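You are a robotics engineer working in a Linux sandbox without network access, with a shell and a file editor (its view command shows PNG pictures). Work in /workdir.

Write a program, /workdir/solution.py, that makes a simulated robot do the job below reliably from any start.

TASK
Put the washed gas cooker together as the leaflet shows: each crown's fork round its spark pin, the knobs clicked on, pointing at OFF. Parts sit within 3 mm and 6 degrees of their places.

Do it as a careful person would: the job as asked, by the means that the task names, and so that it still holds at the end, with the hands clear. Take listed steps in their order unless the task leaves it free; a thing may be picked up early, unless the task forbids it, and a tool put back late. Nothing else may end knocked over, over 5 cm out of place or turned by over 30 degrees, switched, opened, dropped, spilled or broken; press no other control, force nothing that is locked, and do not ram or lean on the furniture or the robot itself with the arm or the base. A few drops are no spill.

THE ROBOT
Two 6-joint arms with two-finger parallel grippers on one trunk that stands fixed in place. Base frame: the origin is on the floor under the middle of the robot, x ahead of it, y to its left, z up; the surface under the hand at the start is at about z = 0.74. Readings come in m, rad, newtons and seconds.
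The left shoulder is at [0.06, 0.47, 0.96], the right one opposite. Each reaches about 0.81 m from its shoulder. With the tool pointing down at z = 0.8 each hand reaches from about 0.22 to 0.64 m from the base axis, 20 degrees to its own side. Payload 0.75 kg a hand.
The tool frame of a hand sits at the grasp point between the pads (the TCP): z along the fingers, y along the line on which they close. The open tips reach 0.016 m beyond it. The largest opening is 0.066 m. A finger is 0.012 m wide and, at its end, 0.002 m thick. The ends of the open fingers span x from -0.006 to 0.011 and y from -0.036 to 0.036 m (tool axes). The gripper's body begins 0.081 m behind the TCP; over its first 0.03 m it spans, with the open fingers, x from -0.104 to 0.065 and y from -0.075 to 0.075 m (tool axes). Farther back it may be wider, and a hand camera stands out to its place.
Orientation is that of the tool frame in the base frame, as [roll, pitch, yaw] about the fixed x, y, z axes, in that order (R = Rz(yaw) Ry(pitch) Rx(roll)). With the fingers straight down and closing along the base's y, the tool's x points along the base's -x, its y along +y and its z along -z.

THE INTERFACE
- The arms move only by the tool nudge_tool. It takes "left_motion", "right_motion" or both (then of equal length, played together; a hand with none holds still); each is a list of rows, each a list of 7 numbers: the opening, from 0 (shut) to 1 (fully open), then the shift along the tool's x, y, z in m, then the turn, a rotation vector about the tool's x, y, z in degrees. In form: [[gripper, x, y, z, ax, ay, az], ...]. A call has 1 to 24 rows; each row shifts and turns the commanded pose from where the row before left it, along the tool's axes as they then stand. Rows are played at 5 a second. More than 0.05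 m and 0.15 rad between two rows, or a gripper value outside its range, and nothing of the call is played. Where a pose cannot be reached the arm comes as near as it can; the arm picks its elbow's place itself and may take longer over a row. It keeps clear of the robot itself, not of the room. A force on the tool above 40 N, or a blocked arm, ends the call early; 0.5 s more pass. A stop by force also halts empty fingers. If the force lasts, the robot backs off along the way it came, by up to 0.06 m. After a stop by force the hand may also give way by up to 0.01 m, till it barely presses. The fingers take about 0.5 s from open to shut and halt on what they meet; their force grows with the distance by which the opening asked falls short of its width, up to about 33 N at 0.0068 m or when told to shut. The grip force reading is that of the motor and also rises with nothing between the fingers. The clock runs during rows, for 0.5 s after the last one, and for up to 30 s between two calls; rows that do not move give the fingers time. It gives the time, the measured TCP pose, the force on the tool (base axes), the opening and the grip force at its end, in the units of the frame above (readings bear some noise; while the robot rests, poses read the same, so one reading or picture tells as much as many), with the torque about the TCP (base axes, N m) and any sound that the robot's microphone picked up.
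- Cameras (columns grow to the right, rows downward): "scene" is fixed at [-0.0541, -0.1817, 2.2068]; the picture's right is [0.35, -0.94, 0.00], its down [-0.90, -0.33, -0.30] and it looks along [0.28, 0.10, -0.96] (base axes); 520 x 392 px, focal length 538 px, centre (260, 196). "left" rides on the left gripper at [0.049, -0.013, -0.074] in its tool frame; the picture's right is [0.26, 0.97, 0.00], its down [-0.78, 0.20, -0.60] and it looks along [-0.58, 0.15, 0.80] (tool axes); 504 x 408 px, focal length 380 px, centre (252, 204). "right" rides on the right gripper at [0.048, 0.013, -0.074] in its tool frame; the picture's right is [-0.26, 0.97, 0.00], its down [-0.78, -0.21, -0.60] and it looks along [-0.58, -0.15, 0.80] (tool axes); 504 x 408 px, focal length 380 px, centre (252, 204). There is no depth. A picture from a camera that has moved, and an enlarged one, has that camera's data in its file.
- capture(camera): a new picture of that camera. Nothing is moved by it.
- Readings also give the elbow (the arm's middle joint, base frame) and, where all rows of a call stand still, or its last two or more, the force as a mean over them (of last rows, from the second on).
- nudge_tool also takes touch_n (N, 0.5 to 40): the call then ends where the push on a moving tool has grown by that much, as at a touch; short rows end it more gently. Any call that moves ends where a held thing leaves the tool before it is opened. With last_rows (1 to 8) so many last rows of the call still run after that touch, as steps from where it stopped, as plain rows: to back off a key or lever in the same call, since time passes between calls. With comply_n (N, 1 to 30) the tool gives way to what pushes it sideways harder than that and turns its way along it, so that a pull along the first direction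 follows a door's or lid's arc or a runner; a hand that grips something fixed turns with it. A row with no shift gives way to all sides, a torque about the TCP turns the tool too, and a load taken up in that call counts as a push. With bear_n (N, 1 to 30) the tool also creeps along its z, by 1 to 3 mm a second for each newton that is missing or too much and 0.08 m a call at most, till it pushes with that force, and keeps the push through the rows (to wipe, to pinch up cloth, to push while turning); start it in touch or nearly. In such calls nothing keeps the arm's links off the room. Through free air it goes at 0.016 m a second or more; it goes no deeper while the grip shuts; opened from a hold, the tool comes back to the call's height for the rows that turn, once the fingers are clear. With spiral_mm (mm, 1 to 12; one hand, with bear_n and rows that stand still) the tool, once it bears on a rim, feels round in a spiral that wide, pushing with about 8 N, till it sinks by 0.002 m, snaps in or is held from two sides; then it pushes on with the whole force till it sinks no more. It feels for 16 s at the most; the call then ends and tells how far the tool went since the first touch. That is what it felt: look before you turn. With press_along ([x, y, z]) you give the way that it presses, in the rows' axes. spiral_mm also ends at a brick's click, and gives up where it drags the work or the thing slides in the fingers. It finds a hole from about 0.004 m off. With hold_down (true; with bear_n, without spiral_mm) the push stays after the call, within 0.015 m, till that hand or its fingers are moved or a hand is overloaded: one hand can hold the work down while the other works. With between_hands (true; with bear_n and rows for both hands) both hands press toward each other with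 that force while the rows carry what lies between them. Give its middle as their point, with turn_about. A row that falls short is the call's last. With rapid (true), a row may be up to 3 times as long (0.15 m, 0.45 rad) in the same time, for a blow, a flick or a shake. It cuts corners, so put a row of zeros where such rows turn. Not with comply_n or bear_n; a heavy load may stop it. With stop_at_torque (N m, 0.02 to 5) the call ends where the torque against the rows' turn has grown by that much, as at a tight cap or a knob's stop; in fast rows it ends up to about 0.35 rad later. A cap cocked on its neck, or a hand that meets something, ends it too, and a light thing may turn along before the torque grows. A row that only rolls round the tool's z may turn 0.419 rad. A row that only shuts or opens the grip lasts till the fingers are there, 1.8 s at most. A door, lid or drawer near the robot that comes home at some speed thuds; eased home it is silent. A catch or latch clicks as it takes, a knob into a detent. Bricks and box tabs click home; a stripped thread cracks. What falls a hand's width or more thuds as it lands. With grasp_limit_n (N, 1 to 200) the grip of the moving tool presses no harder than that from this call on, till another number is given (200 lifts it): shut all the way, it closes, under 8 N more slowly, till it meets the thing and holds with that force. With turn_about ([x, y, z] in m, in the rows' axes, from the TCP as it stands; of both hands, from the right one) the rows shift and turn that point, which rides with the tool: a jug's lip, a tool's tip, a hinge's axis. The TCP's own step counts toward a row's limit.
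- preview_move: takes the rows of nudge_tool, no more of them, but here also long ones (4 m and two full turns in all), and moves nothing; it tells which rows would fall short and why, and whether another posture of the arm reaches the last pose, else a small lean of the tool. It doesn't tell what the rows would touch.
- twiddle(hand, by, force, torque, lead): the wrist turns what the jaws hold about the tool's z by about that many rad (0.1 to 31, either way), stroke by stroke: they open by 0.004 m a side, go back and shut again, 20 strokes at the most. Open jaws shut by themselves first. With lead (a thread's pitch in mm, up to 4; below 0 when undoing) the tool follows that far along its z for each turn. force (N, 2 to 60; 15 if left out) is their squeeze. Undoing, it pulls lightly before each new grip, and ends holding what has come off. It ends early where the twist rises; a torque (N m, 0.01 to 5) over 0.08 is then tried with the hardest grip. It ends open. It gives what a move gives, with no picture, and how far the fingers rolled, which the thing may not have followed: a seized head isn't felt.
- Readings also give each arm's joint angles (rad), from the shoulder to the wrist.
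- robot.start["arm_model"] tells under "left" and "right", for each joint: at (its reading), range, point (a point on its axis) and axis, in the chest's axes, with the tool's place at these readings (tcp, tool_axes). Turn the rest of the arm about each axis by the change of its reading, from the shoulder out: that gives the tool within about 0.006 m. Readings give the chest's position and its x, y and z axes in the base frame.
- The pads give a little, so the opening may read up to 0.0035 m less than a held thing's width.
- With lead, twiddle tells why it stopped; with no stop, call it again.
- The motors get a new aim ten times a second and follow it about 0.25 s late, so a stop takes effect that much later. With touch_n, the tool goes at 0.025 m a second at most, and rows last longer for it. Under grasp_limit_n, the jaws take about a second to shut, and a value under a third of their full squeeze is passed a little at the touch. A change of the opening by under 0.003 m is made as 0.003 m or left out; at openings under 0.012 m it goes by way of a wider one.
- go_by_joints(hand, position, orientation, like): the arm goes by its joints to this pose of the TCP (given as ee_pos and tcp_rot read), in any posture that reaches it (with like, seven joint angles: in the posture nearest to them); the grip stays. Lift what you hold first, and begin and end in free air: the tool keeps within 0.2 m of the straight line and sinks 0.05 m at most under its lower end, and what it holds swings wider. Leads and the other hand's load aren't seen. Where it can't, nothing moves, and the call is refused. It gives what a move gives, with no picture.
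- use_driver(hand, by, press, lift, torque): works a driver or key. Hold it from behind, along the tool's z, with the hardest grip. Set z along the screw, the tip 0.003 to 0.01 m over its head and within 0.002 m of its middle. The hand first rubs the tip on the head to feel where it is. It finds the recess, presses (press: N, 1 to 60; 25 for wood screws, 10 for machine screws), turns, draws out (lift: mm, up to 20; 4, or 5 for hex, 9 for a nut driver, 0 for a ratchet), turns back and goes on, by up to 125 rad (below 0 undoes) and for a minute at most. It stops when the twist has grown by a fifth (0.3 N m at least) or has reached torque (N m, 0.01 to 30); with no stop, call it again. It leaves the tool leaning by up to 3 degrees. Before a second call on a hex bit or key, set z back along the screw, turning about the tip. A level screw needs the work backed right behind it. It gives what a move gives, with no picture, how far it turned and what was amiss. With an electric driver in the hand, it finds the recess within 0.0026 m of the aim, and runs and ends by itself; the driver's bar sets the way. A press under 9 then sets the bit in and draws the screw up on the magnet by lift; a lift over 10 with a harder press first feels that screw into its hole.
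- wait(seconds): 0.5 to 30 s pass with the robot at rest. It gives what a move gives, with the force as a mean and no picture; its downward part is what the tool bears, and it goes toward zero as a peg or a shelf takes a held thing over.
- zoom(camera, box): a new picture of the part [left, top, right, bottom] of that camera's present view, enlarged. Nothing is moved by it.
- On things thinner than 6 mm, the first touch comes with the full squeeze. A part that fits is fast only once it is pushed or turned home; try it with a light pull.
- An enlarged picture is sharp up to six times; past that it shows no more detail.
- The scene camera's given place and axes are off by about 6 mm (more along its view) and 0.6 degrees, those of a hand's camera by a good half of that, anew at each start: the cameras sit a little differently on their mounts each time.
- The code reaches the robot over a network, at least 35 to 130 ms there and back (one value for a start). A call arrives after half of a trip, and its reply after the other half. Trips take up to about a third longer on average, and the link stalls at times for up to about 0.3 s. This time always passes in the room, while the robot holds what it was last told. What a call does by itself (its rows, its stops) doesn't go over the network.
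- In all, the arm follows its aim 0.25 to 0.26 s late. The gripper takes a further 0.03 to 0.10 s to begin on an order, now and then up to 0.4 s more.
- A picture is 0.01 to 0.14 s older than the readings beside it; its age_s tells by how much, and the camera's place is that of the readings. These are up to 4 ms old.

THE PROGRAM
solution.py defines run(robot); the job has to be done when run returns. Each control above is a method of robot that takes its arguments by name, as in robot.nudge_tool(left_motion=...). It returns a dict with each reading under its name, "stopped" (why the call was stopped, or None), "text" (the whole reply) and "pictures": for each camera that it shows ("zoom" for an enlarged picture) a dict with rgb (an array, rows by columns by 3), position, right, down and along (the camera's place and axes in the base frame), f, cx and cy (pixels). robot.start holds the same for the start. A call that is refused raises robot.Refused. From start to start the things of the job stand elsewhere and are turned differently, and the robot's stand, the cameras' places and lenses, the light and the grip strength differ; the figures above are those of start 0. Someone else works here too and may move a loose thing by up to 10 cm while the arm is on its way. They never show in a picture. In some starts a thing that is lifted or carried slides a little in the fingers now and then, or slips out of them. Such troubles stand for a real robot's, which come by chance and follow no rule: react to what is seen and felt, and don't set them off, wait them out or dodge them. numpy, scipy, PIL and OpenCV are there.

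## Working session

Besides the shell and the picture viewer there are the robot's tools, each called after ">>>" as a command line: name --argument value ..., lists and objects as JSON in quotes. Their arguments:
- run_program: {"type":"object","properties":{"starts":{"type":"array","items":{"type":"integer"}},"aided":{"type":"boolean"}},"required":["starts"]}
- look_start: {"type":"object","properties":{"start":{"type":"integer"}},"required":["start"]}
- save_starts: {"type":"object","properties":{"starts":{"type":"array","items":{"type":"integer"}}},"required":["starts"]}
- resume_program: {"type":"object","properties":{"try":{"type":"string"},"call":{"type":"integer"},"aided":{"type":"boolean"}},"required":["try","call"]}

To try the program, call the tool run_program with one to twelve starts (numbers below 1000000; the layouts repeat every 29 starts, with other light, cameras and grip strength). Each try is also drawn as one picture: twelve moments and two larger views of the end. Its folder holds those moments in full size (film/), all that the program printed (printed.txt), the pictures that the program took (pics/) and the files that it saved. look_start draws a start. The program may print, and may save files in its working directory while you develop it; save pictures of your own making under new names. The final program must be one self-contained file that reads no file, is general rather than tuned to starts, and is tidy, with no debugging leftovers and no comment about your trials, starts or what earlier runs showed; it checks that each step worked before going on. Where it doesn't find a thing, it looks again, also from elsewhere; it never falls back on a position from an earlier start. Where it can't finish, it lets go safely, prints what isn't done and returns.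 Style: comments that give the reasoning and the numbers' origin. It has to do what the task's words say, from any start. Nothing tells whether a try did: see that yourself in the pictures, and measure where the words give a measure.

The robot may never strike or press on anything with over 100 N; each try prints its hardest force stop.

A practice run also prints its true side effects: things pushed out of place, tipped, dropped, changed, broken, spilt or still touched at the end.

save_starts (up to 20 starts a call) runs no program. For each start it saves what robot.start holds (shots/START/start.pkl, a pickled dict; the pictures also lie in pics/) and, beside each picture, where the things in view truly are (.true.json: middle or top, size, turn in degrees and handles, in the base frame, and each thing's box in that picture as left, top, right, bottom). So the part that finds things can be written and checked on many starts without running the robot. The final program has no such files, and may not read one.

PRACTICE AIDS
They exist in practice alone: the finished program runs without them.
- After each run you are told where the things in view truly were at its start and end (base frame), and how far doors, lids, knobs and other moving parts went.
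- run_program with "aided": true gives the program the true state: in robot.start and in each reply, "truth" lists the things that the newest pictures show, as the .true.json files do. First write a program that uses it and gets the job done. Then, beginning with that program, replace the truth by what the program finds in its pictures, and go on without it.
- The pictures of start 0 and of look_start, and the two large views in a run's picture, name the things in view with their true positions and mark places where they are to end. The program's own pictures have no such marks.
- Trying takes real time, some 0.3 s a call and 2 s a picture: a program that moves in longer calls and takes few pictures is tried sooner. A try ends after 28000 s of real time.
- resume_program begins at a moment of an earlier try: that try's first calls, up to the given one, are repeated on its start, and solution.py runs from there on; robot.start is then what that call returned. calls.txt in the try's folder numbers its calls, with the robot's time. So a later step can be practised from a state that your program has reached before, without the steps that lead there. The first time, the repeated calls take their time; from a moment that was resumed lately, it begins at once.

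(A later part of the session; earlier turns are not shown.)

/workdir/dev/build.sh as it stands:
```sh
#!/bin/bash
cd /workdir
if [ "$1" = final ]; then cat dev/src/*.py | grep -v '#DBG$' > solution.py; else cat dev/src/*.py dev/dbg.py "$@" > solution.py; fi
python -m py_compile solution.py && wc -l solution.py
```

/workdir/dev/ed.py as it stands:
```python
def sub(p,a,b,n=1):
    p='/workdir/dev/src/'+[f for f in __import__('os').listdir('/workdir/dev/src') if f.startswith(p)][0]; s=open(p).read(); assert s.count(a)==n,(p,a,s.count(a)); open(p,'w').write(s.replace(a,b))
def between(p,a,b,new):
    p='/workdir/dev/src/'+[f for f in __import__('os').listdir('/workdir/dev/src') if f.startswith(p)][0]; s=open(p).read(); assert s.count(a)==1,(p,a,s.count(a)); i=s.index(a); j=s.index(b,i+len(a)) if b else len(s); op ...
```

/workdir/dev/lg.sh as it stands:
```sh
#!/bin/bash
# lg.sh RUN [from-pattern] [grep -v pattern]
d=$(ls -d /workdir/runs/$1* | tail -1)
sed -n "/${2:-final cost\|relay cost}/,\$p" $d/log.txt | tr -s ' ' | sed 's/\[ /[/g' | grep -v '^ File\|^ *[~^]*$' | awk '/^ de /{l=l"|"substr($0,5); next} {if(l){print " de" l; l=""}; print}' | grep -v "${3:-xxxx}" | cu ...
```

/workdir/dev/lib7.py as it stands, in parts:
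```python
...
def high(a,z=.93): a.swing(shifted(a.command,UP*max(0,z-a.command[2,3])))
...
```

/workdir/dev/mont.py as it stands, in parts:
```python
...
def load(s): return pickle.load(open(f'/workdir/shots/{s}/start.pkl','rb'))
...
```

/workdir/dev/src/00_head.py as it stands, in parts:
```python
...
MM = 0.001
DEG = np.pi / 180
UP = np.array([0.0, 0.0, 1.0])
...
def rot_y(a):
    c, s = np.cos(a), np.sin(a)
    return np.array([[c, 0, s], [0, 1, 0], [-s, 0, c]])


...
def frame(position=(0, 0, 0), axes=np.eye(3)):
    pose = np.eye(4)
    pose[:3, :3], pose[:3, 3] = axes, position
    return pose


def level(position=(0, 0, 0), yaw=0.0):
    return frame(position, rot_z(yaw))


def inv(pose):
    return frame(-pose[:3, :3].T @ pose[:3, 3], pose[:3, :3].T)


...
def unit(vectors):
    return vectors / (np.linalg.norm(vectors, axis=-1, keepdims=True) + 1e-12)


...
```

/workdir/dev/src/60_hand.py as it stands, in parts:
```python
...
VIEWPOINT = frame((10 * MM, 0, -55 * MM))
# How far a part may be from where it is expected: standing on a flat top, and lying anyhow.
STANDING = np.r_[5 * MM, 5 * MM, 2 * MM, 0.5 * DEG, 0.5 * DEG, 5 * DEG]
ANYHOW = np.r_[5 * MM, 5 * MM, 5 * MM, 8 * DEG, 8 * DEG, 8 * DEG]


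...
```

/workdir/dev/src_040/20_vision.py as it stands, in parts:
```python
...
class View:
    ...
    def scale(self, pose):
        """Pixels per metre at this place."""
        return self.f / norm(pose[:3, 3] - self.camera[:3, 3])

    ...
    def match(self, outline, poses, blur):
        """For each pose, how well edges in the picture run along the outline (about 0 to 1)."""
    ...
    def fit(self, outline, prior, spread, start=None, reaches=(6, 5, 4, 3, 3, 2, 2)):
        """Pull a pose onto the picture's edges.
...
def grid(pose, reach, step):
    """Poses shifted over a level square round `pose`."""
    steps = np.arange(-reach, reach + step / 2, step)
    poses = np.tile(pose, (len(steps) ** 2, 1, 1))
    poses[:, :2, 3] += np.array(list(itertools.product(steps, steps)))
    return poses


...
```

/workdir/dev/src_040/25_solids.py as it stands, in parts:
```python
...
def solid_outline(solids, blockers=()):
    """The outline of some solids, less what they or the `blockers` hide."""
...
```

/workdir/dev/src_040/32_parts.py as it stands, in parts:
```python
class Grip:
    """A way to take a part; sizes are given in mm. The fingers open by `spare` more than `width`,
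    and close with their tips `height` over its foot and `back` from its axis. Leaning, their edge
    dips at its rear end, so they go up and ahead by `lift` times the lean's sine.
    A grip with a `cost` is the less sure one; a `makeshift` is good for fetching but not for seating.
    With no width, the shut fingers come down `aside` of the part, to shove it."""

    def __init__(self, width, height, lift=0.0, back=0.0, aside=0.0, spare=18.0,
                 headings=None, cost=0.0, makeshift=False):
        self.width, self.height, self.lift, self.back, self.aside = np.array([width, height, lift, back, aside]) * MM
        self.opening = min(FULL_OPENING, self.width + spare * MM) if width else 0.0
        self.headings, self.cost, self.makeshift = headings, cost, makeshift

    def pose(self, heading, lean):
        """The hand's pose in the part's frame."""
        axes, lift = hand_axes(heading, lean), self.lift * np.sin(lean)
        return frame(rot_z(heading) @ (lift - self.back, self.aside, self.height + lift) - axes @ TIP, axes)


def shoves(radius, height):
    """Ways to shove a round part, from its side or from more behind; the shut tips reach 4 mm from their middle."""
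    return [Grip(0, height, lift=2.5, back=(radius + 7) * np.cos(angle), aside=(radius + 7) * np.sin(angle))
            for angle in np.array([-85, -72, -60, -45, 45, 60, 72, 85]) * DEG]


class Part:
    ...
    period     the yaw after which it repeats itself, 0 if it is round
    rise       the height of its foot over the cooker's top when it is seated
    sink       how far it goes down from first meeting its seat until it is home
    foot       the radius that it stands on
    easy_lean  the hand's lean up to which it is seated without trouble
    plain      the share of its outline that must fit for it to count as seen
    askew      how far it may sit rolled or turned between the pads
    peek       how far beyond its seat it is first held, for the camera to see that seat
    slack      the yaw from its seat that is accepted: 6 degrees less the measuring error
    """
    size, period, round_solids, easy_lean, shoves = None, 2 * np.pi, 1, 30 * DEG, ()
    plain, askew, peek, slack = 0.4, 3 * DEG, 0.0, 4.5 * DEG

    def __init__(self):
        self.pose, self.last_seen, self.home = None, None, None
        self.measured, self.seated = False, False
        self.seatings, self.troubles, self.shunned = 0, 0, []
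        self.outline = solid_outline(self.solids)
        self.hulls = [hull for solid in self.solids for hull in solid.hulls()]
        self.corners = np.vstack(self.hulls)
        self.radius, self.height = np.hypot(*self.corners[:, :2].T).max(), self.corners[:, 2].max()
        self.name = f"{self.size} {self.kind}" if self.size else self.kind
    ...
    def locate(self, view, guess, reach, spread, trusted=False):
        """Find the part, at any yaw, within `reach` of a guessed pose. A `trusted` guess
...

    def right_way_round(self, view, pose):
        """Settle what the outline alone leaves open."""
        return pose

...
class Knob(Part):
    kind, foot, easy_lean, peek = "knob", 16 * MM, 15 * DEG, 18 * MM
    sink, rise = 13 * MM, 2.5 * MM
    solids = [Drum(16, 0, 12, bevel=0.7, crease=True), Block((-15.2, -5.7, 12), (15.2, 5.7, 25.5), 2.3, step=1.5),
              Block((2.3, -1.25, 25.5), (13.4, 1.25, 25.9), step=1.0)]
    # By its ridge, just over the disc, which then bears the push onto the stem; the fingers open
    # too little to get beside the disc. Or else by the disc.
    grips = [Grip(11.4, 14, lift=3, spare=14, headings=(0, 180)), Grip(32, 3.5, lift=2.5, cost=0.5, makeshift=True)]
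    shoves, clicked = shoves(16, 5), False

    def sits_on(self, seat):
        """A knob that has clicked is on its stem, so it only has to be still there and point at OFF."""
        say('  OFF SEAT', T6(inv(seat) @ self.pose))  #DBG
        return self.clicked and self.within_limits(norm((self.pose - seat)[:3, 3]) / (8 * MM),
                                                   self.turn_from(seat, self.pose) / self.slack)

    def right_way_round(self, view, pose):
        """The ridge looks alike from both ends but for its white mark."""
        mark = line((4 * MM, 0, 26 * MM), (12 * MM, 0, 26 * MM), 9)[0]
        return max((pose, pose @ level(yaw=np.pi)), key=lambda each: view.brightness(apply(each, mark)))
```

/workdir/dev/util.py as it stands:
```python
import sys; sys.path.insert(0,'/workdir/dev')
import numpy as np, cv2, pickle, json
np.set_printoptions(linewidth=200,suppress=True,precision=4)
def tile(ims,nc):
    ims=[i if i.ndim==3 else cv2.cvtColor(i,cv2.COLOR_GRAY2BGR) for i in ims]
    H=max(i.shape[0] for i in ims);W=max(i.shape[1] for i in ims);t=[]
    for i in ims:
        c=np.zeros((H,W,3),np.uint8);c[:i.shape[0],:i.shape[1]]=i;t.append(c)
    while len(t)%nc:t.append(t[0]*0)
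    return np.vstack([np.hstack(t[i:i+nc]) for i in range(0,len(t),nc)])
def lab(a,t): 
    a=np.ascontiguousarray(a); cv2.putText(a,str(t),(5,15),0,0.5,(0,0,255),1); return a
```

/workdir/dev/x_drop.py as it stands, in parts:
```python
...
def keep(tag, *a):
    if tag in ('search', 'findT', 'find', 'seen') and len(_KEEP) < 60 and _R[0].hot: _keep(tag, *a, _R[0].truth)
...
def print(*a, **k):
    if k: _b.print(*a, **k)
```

>>> run_program --starts '[2,10,11,12,15,16]' --aided true

```text
start 2: the program ran to its end; ended at 1376 s after 911 calls; force stops 0; side effects: none; picture: runs/043_start2/film.png
truly, at the start (base frame, m): table-top gas cooker middle [0.356, 0.016, 0.781], turned -90.0 degrees; large flame crown middle [0.624, -0.119, 0.75], turned -124.0 degrees; large flame cap middle [0.578, -0.228, 0.746], turned -82.0 degrees; round pot support middle [0.342, 0.37, 0.763], turned -24.0 degrees; small flame crown middle [0.629, 0.24, 0.75], turned -15.0 degrees; small flame cap middle [0.529, -0.067, 0.746], turned 49.0 degrees; round pot support middle [0.616, 0.381, 0.763], turned -50.0 degrees; medium flame crown middle [0.556, 0.153, 0.75], turned -57.0 degrees; medium flame cap middle [0.532, 0.042, 0.746], turned -67.0 degrees; round pot support middle [0.328, -0.436, 0.763], turned -130.0 degrees; gas knob middle [0.385, -0.289, 0.753], turned 61.0 degrees; gas knob middle [0.525, -0.473, 0.753], turned -61.0 degrees; gas knob middle [0.589, -0.314, 0.753], turned 78.0 degrees
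truly, at the end (base frame, m): table-top gas cooker middle [0.356, 0.016, 0.781], turned -90.0 degrees; large flame crown middle [0.372, 0.181, 0.815], turned -89.0 degrees; large flame cap middle [0.367, 0.181, 0.826], turned 86.0 degrees; round pot support middle [0.369, 0.017, 0.821], turned 0.0 degrees; small flame crown middle [0.373, 0.016, 0.815], turned -87.0 degrees; small flame cap middle [0.367, 0.016, 0.826], turned 70.0 degrees; round pot support middle [0.366, 0.182, 0.821], turned -90.0 degrees; medium flame crown middle [0.374, -0.149, 0.815], turned -90.0 degrees; medium flame cap middle [0.369, -0.15, 0.826], turned -132.0 degrees; round pot support middle [0.37, -0.147, 0.821], turned -90.0 degrees; gas knob middle [0.263, 0.181, 0.813], turned -90.0 degrees; gas knob middle [0.272, -0.253, 0.755], turned -21.0 degrees; gas knob middle [0.266, -0.149, 0.813], turned -88.0 degrees

start 10: the program ran to its end; ended at 1282 s after 870 calls; force stops 0; side effects: none; picture: runs/043_start10/film.png
truly, at the start (base frame, m): table-top gas cooker middle [0.381, -0.032, 0.781], turned -88.0 degrees; large flame crown middle [0.591, -0.16, 0.75], turned -63.0 degrees; large flame cap middle [0.638, -0.055, 0.746], turned -178.0 degrees; round pot support middle [0.442, 0.32, 0.763], turned -97.0 degrees; small flame crown middle [0.588, 0.182, 0.75], turned 111.0 degrees; small flame cap middle [0.627, -0.256, 0.746], turned -159.0 degrees; round pot support middle [0.636, 0.296, 0.763], turned -101.0 degrees; medium flame crown middle [0.597, 0.062, 0.75], turned 139.0 degrees; medium flame cap middle [0.562, -0.035, 0.746], turned -81.0 degrees; round pot support middle [0.308, -0.42, 0.763], turned 45.0 degrees; gas knob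 middle [0.453, -0.361, 0.753], turned 28.0 degrees; gas knob middle [0.447, -0.438, 0.753], turned 7.0 degrees; gas knob middle [0.558, -0.342, 0.753], turned 131.0 degrees
truly, at the end (base frame, m): table-top gas cooker middle [0.381, -0.032, 0.781], turned -88.0 degrees; large flame crown middle [0.394, 0.133, 0.815], turned -89.0 degrees; large flame cap middle [0.389, 0.133, 0.826], turned -96.0 degrees; round pot support middle [0.388, 0.133, 0.821], turned -88.0 degrees; small flame crown middle [0.335, -0.103, 0.808], turned 29.0 degrees; small flame cap middle [0.627, -0.256, 0.746], turned -159.0 degrees; round pot support middle [0.394, -0.031, 0.821], turned -88.0 degrees; medium flame crown middle [0.405, -0.196, 0.815], turned -86.0 degrees; medium flame cap middle [0.4, -0.197, 0.826], turned -89.0 degrees; round pot support middle [0.4, -0.197, 0.821], turned 91.0 degrees; gas knob middle [0.284, 0.13, 0.813], turned -89.0 degrees; gas knob middle [0.289, -0.035, 0.813], turned -87.0 degrees; gas knob middle [0.295, -0.2, 0.813], turned -87.0 degrees

start 11: the program ran to its end; ended at 1317 s after 843 calls; force stops 0; side effects: none; picture: runs/043_start11/film.png
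truly, at the start (base frame, m): table-top gas cooker middle [0.378, -0.104, 0.781], turned -84.0 degrees; large flame crown middle [0.629, -0.249, 0.75], turned -97.0 degrees; large flame cap middle [0.623, -0.36, 0.746], turned -104.0 degrees; round pot support middle [0.32, 0.269, 0.763], turned -112.0 degrees; small flame crown middle [0.597, 0.099, 0.75], turned 115.0 degrees; small flame cap middle [0.567, -0.11, 0.746], turned 83.0 degrees; round pot support middle [0.583, 0.313, 0.763], turned -153.0 degrees; medium flame crown middle [0.623, 0.013, 0.75], turned 58.0 degrees; medium flame cap middle [0.64, -0.084, 0.746], turned 4.0 degrees; round pot support middle [0.349, -0.463, 0.763], turned 92.0 degrees; gas knob middle [0.484, -0.416, 0.753], turned -19.0 degrees; gas knob middle [0.549, -0.574, 0.753], turned -177.0 degrees; gas knob middle [0.543, -0.405, 0.753], turned -40.0 degrees
truly, at the end (base frame, m): table-top gas cooker middle [0.378, -0.104, 0.781], turned -84.0 degrees; large flame crown middle [0.377, 0.062, 0.815], turned -83.0 degrees; large flame cap middle [0.372, 0.062, 0.826], turned -21.0 degrees; round pot support middle [0.391, -0.103, 0.821], turned 7.0 degrees; small flame crown middle [0.395, -0.102, 0.815], turned -87.0 degrees; small flame cap middle [0.389, -0.103, 0.826], turned 92.0 degrees; round pot support middle [0.37, 0.061, 0.821], turned -174.0 degrees; medium flame crown middle [0.415, -0.267, 0.815], turned -85.0 degrees; medium flame cap middle [0.41, -0.267, 0.826], turned -111.0 degrees; round pot support middle [0.408, -0.268, 0.821], turned -174.0 degrees; gas knob middle [0.268, 0.049, 0.813], turned -82.0 degrees; gas knob middle [0.306, -0.279, 0.813], turned -85.0 degrees; gas knob middle [0.287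, -0.115, 0.813], turned -82.0 degrees

start 12: the program ran to its end; ended at 964 s after 682 calls; force stops 0; side effects: none; picture: runs/043_start12/film.png
truly, at the start (base frame, m): table-top gas cooker middle [0.313, -0.061, 0.781], turned -90.0 degrees; large flame crown middle [0.587, -0.143, 0.75], turned -20.0 degrees; large flame cap middle [0.531, -0.283, 0.746], turned 105.0 degrees; round pot support middle [0.289, 0.336, 0.763], turned 177.0 degrees; small flame crown middle [0.491, 0.112, 0.75], turned -125.0 degrees; small flame cap middle [0.499, -0.179, 0.746], turned 57.0 degrees; round pot support middle [0.536, 0.343, 0.763], turned 69.0 degrees; medium flame crown middle [0.493, -0.058, 0.75], turned -130.0 degrees; medium flame cap middle [0.591, 0.152, 0.746], turned -83.0 degrees; round pot support middle [0.257, -0.423, 0.763], turned -92.0 degrees; gas knob middle [0.501, -0.41, 0.753], turned 73.0 degrees; gas knob middle [0.418, -0.455, 0.753], turned 133.0 degrees; gas knob middle [0.457, -0.349, 0.753], turned -78.0 degrees; leaflet middle [0.757, 0.003, 0.873], turned -90.0 degrees
truly, at the end (base frame, m):

start 15: the program ran to its end; ended at 1498 s after 1083 calls; force stops 0; side effects: gs crown small is still touched; picture: runs/043_start15/film.png
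truly, at the start (base frame, m): table-top gas cooker middle [0.371, -0.048, 0.781], turned -91.0 degrees; large flame crown middle [0.568, -0.189, 0.75], turned 101.0 degrees; large flame cap middle [0.584, -0.277, 0.746], turned -175.0 degrees; round pot support middle [0.372, 0.368, 0.763], turned 131.0 degrees; small flame crown middle [0.642, 0.178, 0.75], turned 145.0 degrees; small flame cap middle [0.562, -0.073, 0.746], turned 94.0 degrees; round pot support middle [0.579, 0.344, 0.763], turned 122.0 degrees; medium flame crown middle [0.648, 0.047, 0.75], turned 125.0 degrees; medium flame cap middle [0.55, 0.096, 0.746], turned 64.0 degrees; round pot support middle [0.322, -0.479, 0.763], turned 34.0 degrees; gas knob middle [0.323, -0.356, 0.753], turned -57.0 degrees; gas knob middle [0.451, -0.37, 0.753], turned -117.0 degrees; gas knob middle [0.597, -0.356, 0.753], turned 69.0 degrees
truly, at the end (base frame, m): table-top gas cooker middle [0.371, -0.048, 0.781], turned -91.0 degrees; large flame crown middle [0.392, 0.116, 0.815], turned -89.0 degrees; large flame cap middle [0.386, 0.116, 0.826], turned -113.0 degrees; round pot support middle [0.387, 0.118, 0.821], turned -91.0 degrees; small flame cap middle [0.562, -0.073, 0.746], turned 94.0 degrees; round pot support middle [0.383, -0.05, 0.821], turned 89.0 degrees; medium flame crown middle [0.386, -0.214, 0.815], turned -93.0 degrees; medium flame cap middle [0.381, -0.213, 0.826], turned 27.0 degrees; round pot support middle [0.379, -0.215, 0.821], turned 88.0 degrees; gas knob middle [0.283, 0.118, 0.813], turned -92.0 degrees; gas knob middle [0.276, -0.211, 0.813], turned -90.0 degrees; gas knob middle [0.279, -0.047, 0.813], turned -90.0 degrees

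start 16: the program ran to its end; ended at 1351 s after 888 calls; force stops 0; side effects: none; picture: runs/043_start16/film.png
truly, at the start (base frame, m): table-top gas cooker middle [0.383, 0.06, 0.781], turned -90.0 degrees; large flame crown middle [0.555, -0.124, 0.75], turned 166.0 degrees; large flame cap middle [0.629, 0.065, 0.746], turned 90.0 degrees; round pot support middle [0.352, 0.446, 0.763], turned -5.0 degrees; small flame crown middle [0.558, 0.276, 0.75], turned -145.0 degrees; small flame cap middle [0.555, 0.02, 0.746], turned 109.0 degrees; round pot support middle [0.534, 0.418, 0.763], turned -59.0 degrees; medium flame crown middle [0.636, 0.149, 0.75], turned -174.0 degrees; medium flame cap middle [0.548, 0.111, 0.746], turned -103.0 degrees; round pot support middle [0.31, -0.32, 0.763], turned -101.0 degrees; gas knob middle [0.475, -0.257, 0.753], turned 125.0 degrees; gas knob middle [0.445, -0.442, 0.753], turned -137.0 degrees; gas knob middle [0.641, -0.177, 0.753], turned -9.0 degrees
truly, at the end (base frame, m): table-top gas cooker middle [0.383, 0.06, 0.781], turned -90.0 degrees; large flame crown middle [0.4, 0.225, 0.815], turned -90.0 degrees; large flame cap middle [0.394, 0.225, 0.826], turned 53.0 degrees; round pot support middle [0.394, 0.225, 0.821], turned 0.0 degrees; small flame crown middle [0.4, 0.06, 0.815], turned -86.0 degrees; small flame cap middle [0.395, 0.058, 0.826], turned 107.0 degrees; round pot support middle [0.396, 0.061, 0.821], turned -89.0 degrees; medium flame crown middle [0.4, -0.106, 0.815], turned -91.0 degrees; medium flame cap middle [0.394, -0.106, 0.826], turned -168.0 degrees; round pot support middle [0.394, -0.105, 0.821], turned -91.0 degrees; gas knob middle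 [0.291, 0.225, 0.813], turned -91.0 degrees; gas knob middle [0.291, -0.105, 0.813], turned -89.0 degrees; gas knob middle [0.371, -0.018, 0.813], turned -32.0 degrees
```

```bash
cd /workdir/dev; for d in ../runs/043_*; do echo "== $d"; grep -a "^DROP\|^FAILED\|^TROUBLE\|STOP\|Error" $d/log.txt | grep -v "dropped$" | uniq -c | cut -c5-130; done; grep -ah detour ../runs/043_*/log.txt | awk '{if($2=="none") n++; else {k++; a+=$3; b+=$4; w+=$2}} END{print n,k,a/k,b/k,w/k}'
```

```text
== ../runs/043_start10
  1 TROUBLE small crown it is not where it was
  1 DROP small crown at [350. -90. 839.] -> ([0.351, -0.087, 0.81], 33)
  1 TROUBLE small crown it was not found
  1 DROP medium crown at [585.  57. 781.] -> ([0.584, 0.069, 0.75], 0)
  1 TROUBLE small crown it is not where it was
  1 FAILED small crown
  1 DROP large cap at [358.  97. 855.] -> ([0.344, 0.082, 0.807], 10)
  1 DROP pot support at [412. -26. 851.] -> ([0.427, -0.018, 0.825], 4)
  1 DROP knob at [ 304. -147.  842.] -> ([0.297, -0.141, 0.811], 0)
  1 DROP knob at [ 311. -269.  850.] -> ([0.315, -0.272, 0.811], 0)
== ../runs/043_start11
  1 DROP small crown at [312. -56. 840.] -> ([0.306, -0.05, 0.808], 0)
  1 TROUBLE medium crown it is not where it was
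  1 DROP medium crown at [561. -19. 772.] -> ([0.572, -0.008, 0.75], 0)
  1 DROP large cap at [541. -50. 780.] -> ([0.547, -0.076, 0.746], 0)
  1 DROP pot support at [388. -87. 860.] -> ([0.393, -0.071, 0.825], 4)
  1 DROP knob at [ 307. -205.  825.] -> ([0.307, -0.224, 0.811], 0)
  1 DROP knob at [ 436. -165.  875.] -> ([0.455, -0.181, 0.811], 0)
== ../runs/043_start12
  1 DROP medium crown at [455. -84. 823.] -> ([0.468, -0.1, 0.75], 0)
  1 DROP large crown at [ 585. -137.  781.] -> ([0.586, -0.136, 0.75], 0)
  1 DROP pot support at [ 303. -307.  866.] -> None
  1 DROP pot support at [331. 119. 859.] -> None
  2 FAILED pot support
  1 DROP knob at [238. -73. 873.] -> None
  1 DROP knob at [ 256. -170.  832.] -> None
  2 FAILED knob
== ../runs/043_start15
  1 DROP small crown at [305. -93. 835.] -> ([0.308, -0.084, 0.809], 33)
  1 TROUBLE small crown the fingers did not close on it
  1 TROUBLE small crown it is not where it was
  1 DROP medium crown at [639.  44. 773.] -> ([0.636, 0.039, 0.75], 0)
  1 TROUBLE small crown the fingers did not close on it
  1 FAILED small crown
  1 DROP large cap at [481. -46. 825.] -> ([0.504, -0.056, 0.746], 0)
  1 TROUBLE pot support it is not where it was
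  1 DROP pot support at [386. 123. 855.] -> ([0.387, 0.141, 0.825], 4)
  1 DROP knob at [ 289. -110.  850.] -> ([0.294, -0.117, 0.811], 0)
  1 DROP knob at [ 332. -125.  875.] -> ([0.355, -0.129, 0.811], 0)
== ../runs/043_start16
  1 DROP medium crown at [556.  46. 784.] -> ([0.562, 0.05, 0.752], 6)
  1 DROP large crown at [ 555. -122.  779.] -> ([0.554, -0.123, 0.75], 0)
  1 DROP large cap at [380. 164. 855.] -> ([0.354, 0.156, 0.804], 0)
  1 DROP pot support at [413.  59. 860.] -> ([0.424, 0.073, 0.825], 4)
  1 DROP knob at [369.  -4. 875.] -> ([0.371, -0.018, 0.813], 90)
  1 DROP knob at [ 299. -116.  837.] -> ([0.295, -0.131, 0.811], 0)
  1 FAILED knob
== ../runs/043_start2
  1 DROP medium crown at [428. 103. 829.] -> ([0.448, 0.106, 0.808], 0)
  1 TROUBLE medium crown it is not where it was
  1 DROP large crown at [ 600. -114.  773.] -> ([0.623, -0.128, 0.75], 0)
  1 DROP large cap at [299. 144. 855.] -> ([0.304, 0.116, 0.804], 0)
  1 DROP pot support at [367.  24. 857.] -> ([0.378, 0.045, 0.825], 4)
  1 DROP knob at [265. -99. 831.] -> ([0.271, -0.115, 0.811], 0)
  1 DROP knob at [ 274. -251.  823.] -> ([0.272, -0.253, 0.755], 90)
  1 FAILED knob
 123 11.1089 8.72683 48.9919
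```

```bash
cd /workdir/dev; ./lg.sh 043_start15 "DROP small crown" "de \[\|blob\|stir\|cooker" 150 | head -34; ./lg.sh 043_start15 "the fingers did not" "de \[\|blob\|stir\|cooker" 150 | grep -a -A12 "^small crown" | tail -32; ls ../runs/043_start12/pics/*scene.png ../runs/043_start15/pics/*scene.png | xargs -n1 basename | tr '\n' ' '; python - <<'EOF'
import cv2,glob,numpy as np
a=[cv2.imread(sorted(glob.glob(f'/workdir/runs/043_start{s}/pics/*scene.png'))[-1]) for s in (12,15)]
cv2.imwrite('a.png',cv2.resize(np.hstack(a),None,fx=1.3,fy=1.3))
EOF
```

```text
DROP small crown at [305. -93. 835.] -> ([0.308, -0.084, 0.809], 33)
small crown right final cost 0.1 lean 0 grip 0 t=208 
 [20/c116] find small crown share 0.35 hits 135 [-1.8 2.1 -1.4 -0. -0.2 -6.9]
 anew right True cost 0.1 lean 0 6.94
 de|[1.3 -0.9 19.9] f5 we|[-1.3 -1.5 11.4] f2 e|[0.5 1.6 7.5] f3 |[0.2 1.9 4. ] f1 |[-0.2 1.4 1.4] f2 |[-0.1 1.5 1.4] f4 |[0.1 1.9 1.4] f6 |[0. 1.7 1.
 at grasp [-1.5 -1.9 -1.3 -1.5 0.6 0. ] tip [0.2 1.9 1.3] [-2.2 -4.4 10.5]
 width 19.2 42.0
TROUBLE small crown the fingers did not close on it
 opened [-0.1 0.3 -0. ]
 [21/c137] seen small crown share 0.38 hits 127 [13.1 13.5 -28.4 -4. -21.1 120.6]
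small crown right final cost 0.5 lean 0 grip 0 t=243 
 [22/c139] find small crown share 0.24 hits 100 [-8.8 11.4 -0.1 15.9 7.7 -16. ]
TROUBLE small crown it is not where it was
 opened [-0.7 -0.9 -1.2]
 [23/c146] seen small crown share 0.43 hits 173 [-2.5 2. 0. -0. -0. 117.2]
medium crown left relay cost 14.0 lean 45 grip 2 t=178 
 [24/c150] find medium crown share 0.68 hits 272 [5. -4. -1.5 0.1 -0.4 0.6]
 anew left False cost 12.9 lean 43 2.65
 de|[-0.4 0.5 20.1] f5 e|[2.1 -1.8 17.1] f4 e|[3.4 -2.2 12.7] f4 |[3.7 -1.9 10.8] f5 |[3.1 -1.3 7.2] f3 |[1.6 -0.7 1.7] f2 |[1.9 -0.8 1.7] f4 e|[1.1 0
 at grasp [-0.1 1.2 1. 0.2 0.8 0.1] tip [1.1 0.6 -0.8] [4.3 -2.5 2.5]
 width 48.3 50.0
 [25/c162] held medium crown share 0.66 hits 228 [0.2 -0.3 0.3 0.3 -0.4 -1.9]
 detour 20 14.4 13.6
TROUBLE medium crown dropped
 opened [0.1 -0.2 0.5]
 [26/c173] seen medium crown share 0.56 hits 246 [-2. 1.5 0.1 0.1 -0. -153.5]
DROP medium crown at [639. 44. 773.] -> ([0.636, 0.039, 0.75], 0)
medium crown left relay cost 12.1 lean 48 grip 1 t=308 
 [27/c177] find medium crown share 0.70 hits 258 [4.7 -3.1 -0.8 -0.1 -0.3 0.3]
 anew left False cost 10.8 lean 45 2.81
medium crown left relay cost 10.8 lean 45 grip 0 t=320 
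 [28/c179] find medium crown share 0.69 hits 255 [-0.2 0. -0.7 -0.1 0. 0.3]
 de|[2.3 -0.4 24.2] f4 e|[2.6 -0.8 16.1] f6 e|[3.2 -0.9 11.4] f6 |[3.5 -0.9 10.5] f5 w|[2.4 -0.1 5.6] f5 w|[1.7 -0.8 4.8] f5 |[0.1 0. -0.3] f6 
 at grasp [0.1 -0. 0.2 -0.2 0.4 0.1] tip [0.1 0. -0.3] [-15.1 15.1 5.5]
small crown right final cost 0.5 lean 0 grip 0 t=243 
 [22/c139] find small crown share 0.24 hits 100 [-8.8 11.4 -0.1 15.9 7.7 -16. ]
TROUBLE small crown it is not where it was
 opened [-0.7 -0.9 -1.2]
 [23/c146] seen small crown share 0.43 hits 173 [-2.5 2. 0. -0. -0. 117.2]
medium crown left relay cost 14.0 lean 45 grip 2 t=178 
 [24/c150] find medium crown share 0.68 hits 272 [5. -4. -1.5 0.1 -0.4 0.6]
 anew left False cost 12.9 lean 43 2.65
 de|[-0.4 0.5 20.1] f5 e|[2.1 -1.8 17.1] f4 e|[3.4 -2.2 12.7] f4 |[3.7 -1.9 10.8] f5 |[3.1 -1.3 7.2] f3 |[1.6 -0.7 1.7] f2 |[1.9 -0.8 1.7] f4 e|[1.1 0
 at grasp [-0.1 1.2 1. 0.2 0.8 0.1] tip [1.1 0.6 -0.8] [4.3 -2.5 2.5]
 width 48.3 50.0
 [25/c162] held medium crown share 0.66 hits 228 [0.2 -0.3 0.3 0.3 -0.4 -1.9]
 detour 20 14.4 13.6
--
small crown right final cost 0.6 lean 0 grip 0 t=482 
 [50/c329] find small crown share 0.35 hits 136 [-2.6 1.6 0.9 0.4 -0.2 -6.6]
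 anew right True cost 0.7 lean 0 118.44
small crown right final cost 0.7 lean 0 grip 0 t=533 
 [51/c332] find small crown share 0.41 hits 166 [1.4 -0.5 1.1 -0.4 0.6 -0.8]
 de|[0.3 0.4 21. ] f4 e|[-0.2 -0.4 12.5] f1 e|[0.9 1.1 8.7] f3 |[1.1 -0.5 4.1] f2 |[1.2 0.5 0.1] f2 
 at grasp [0.7 1.6 -0.2 1.1 -1.5 -0.1] tip [1.2 0.5 0.1] [-8.2 -10.1 2.2]
 width 19.4 42.0
TROUBLE small crown the fingers did not close on it
 opened [-0.4 0.5 0.1]
 [52/c348] check medium crown share 0.62 hits 251 [0.2 0.4 0.7 0.4 -0.3 0.1]
 OFF SEAT [0. -0.7 0.5 -0.2 -0. ] -1.54
 [54/c352] check large crown share 0.62 hits 249 [-0.3 -0.7 0.3 -0.3 1.2 -0.9]
 OFF SEAT [-0.8 -0.1 1. 0.2 0.4] -0.56
FAILED small crown
 opened [0.2 -0.2 0.2]
000_scene.png 006_scene.png 008_scene.png 049_scene.png 150_scene.png 221_scene.png 480_scene.png 551_scene.png 652_scene.png 697_scene.png 000_scene.png 006_scene.png 008_scene.png 049_scene.png 133_scene.png 169_scene.png 198_scene.png 491_scene.png 618_scene.png 704_scene.png 854_scene.png 984_scene.png 
```

View /workdir/dev/a.png

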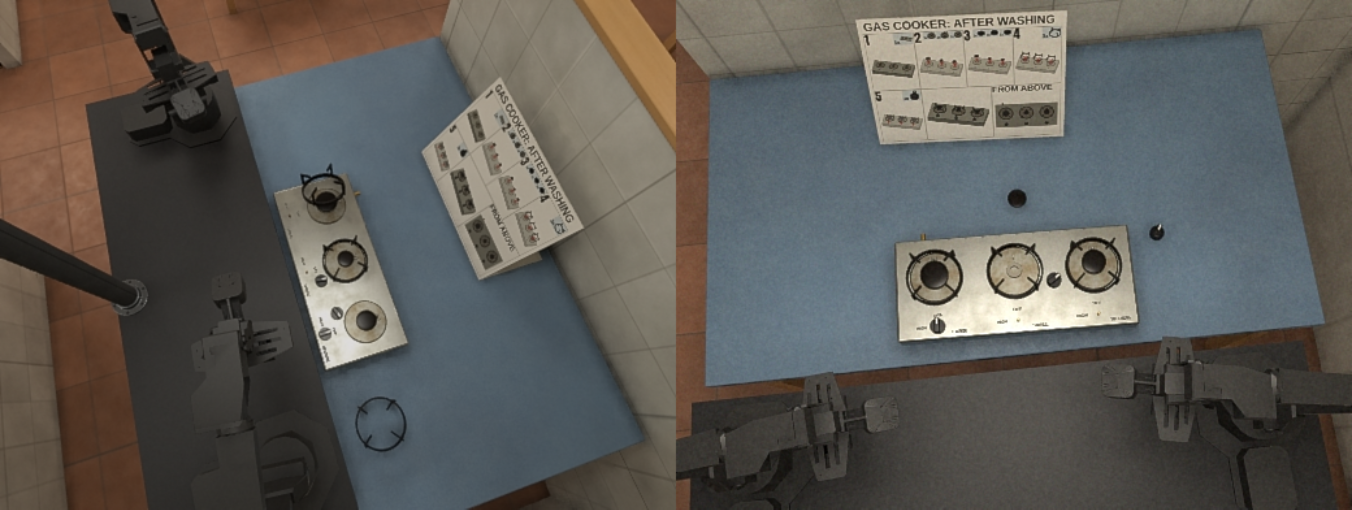

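```bash
cd /workdir/dev; cat off.py | head -30; python - <<'EOF'
from ed import *
sub('60','''# How far a part may be from where it is expected: standing on a flat top, and lying anyhow.
STANDING = np.r_[5 * MM, 5 * MM, 2 * MM, 0.5 * DEG, 0.5 * DEG, 5 * DEG]
ANYHOW = np.r_[5 * MM, 5 * MM, 5 * MM, 8 * DEG, 8 * DEG, 8 * DEG]
''','')
sub('32','''class Grip:
''','''# ---------------------------------------------------------------- the loose parts

# How far a part may be from where it is expected: standing on a flat top, and lying anyhow.
STANDING = np.r_[5 * MM, 5 * MM, 2 * MM, 0.5 * DEG, 0.5 * DEG, 5 * DEG]
ANYHOW = np.r_[5 * MM, 5 * MM, 5 * MM, 8 * DEG, 8 * DEG, 8 * DEG]


class Grip:
''')
sub('32','''    slack      the yaw from its seat that is accepted: 6 degrees less the measuring error
''','''    slack      the yaw from its seat that is accepted: 6 degrees less the measuring error
    tilts      at which it is looked for after a fall; on its spigot and rim, a crown leans by up to 34 degrees
''')
sub('32','''    plain, askew, peek, slack = 0.4, 3 * DEG, 0.0, 4.5 * DEG
''','''    plain, askew, peek, slack = 0.4, 3 * DEG, 0.0, 4.5 * DEG
    tilts = np.array([10, 22, 34]) * DEG
''')
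sub('32','''    def right_way_round(self, view, pose):
        """Settle''','''    def locate_fallen(self, view, place, reach):
        """Find the part within `reach` of a place, tipped over or lying on something up to 3 cm high."""
        centred, middle, peaks = solid_outline(self.solids[:self.round_solids]), frame(UP * self.height / 2), []
        sight = unit(view.camera[:3, 3] - place)
        for tilt, heading, nearer in itertools.product(self.tilts, np.arange(12) * 30 * DEG, (0, 20 * MM)):
            pose = level(place + nearer * sight, heading) @ middle @ frame(axes=rot_y(tilt)) @ inv(middle)
            guesses = grid(pose, reach, 3 / view.scale(pose))
            scores = view.match(centred, guesses, 2.5)
            peaks.append((scores.max(), guesses[scores.argmax()]))
        peaks.sort(key=lambda peak: -peak[0])
        return max((self.locate(view, pose, 2 * MM, ANYHOW) for _, pose in peaks[:8]), key=lambda fit: fit.merit)

    def right_way_round(self, view, pose):
        """Settle''')
sub('32','''    shoves, clicked = shoves(16, 5), False
''','''    shoves, clicked = shoves(16, 5), False
    # It may also lie on its side.
    tilts = np.array([15, 35, 90]) * DEG
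''')
EOF
./build.sh; python - <<'EOF'
import pickle,numpy as np
for r in ('043_start10','043_start15','043_start12','043_start2','043_start16','040_start89','041_start2','041_start6'):
    K=pickle.load(open(f'/workdir/runs/{r}/keep.pkl','rb'))
    print(r,[(i,t[0],(a[1] if t!='search' else a[1])[:1]+(a[1][-3:])) for i,(t,a) in enumerate(K) if t in('search',)][:8], len(K))
EOF
```

```text
from util import *
import glob,time
exec(''.join(l for f in sorted(glob.glob('/workdir/dev/src/*.py')) for l in open(f) if not l.rstrip().endswith('#DBG')))
class Fake:
    def __init__(s,start): s.start=start
def NOM(h): return frame([.0486,.0129*(1 if h=='right' else -1),-.0738],Rotation.from_euler('xyz',[-36.65,0,90+14.83*(1 if h=='right' else -1)],degrees=True).as_matrix())
def overlay(v,outline,pose,a=None,col=(0,0,255),k=1):
    if a is None: a=cv2.resize((255*(v.rgb[:,:,::-1]/255.)**.6).astype(np.uint8),None,fx=k,fy=k,interpolation=cv2.INTER_CUBIC)
    P,_=outline(apply(inv(pose),v.camera[:3,3])); uv=v.pixels(apply(pose,P))
    for u in np.round((uv[v.is_free(uv)]+.5)*k-.5).astype(int): a[u[1],u[0]]=col
    return a
def T6(p): return (to_twist(p)*[1e3,1e3,1e3,57.3,57.3,57.3]).round(1)
def mkview(d):
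    g=d['given']; v=View(dict(rgb=d['rgb'],f=d['f'],cx=d['centre'][0]+.5,cy=d['centre'][1]+.5,right=g[:3,0],down=g[:3,1],along=g[:3,2],position=g[:3,3]))
    v.camera=d['camera']; v.free=np.unpackbits(d['free'])[:v.free.size].reshape(v.free.shape).copy(); v.reading=d['reading']; return v
def mk(n):
    w=n.split(); return {'crown':lambda:Crown(w[0]),'cap':lambda:Cap(w[0]),'knob':Knob,'support':Support}[w[-1]]()
def kept(run):
    K=pickle.load(open(sorted(glob.glob(f'/workdir/runs/{run}*'))[-1]+'/keep.pkl','rb'))
    return {a[0]:(tag,*a[1:]) for tag,a in K if isinstance(a[0],int)},K
2085 solution.py
043_start10 [(0, 's', 'sown'), (1, 's', 'sown'), (2, 's', 'sown')] 28
043_start15 [(2, 's', 'sown'), (21, 's', 'port')] 35
043_start12 [] 10
043_start2 [(2, 's', 'mown')] 24
043_start16 [] 22
040_start89 [(140, 's', 'sown'), (157, 's', 'sown'), (243, 's', 'mown'), (255, 's', 'mown'), (258, 's', 'mown'), (262, 's', 'mown'), (377, 's', 'sown'), (389, 's', 'sown')] 598
041_start2 [(115, 's', 'sown'), (132, 's', 'sown'), (137, 's', 'sown'), (426, 's', 'sown'), (431, 's', 'sown'), (851, 's', 'port'), (854, 's', 'port'), (857, 's', 'port')] 2320
041_start6 [(104, 's', 'sown'), (129, 's', 'sown'), (132, 's', 'sown'), (137, 's', 'sown'), (222, 's', 'mown'), (357, 's', 'lown'), (437, 's', 'sown'), (773, 's', 'port')] 1991
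```

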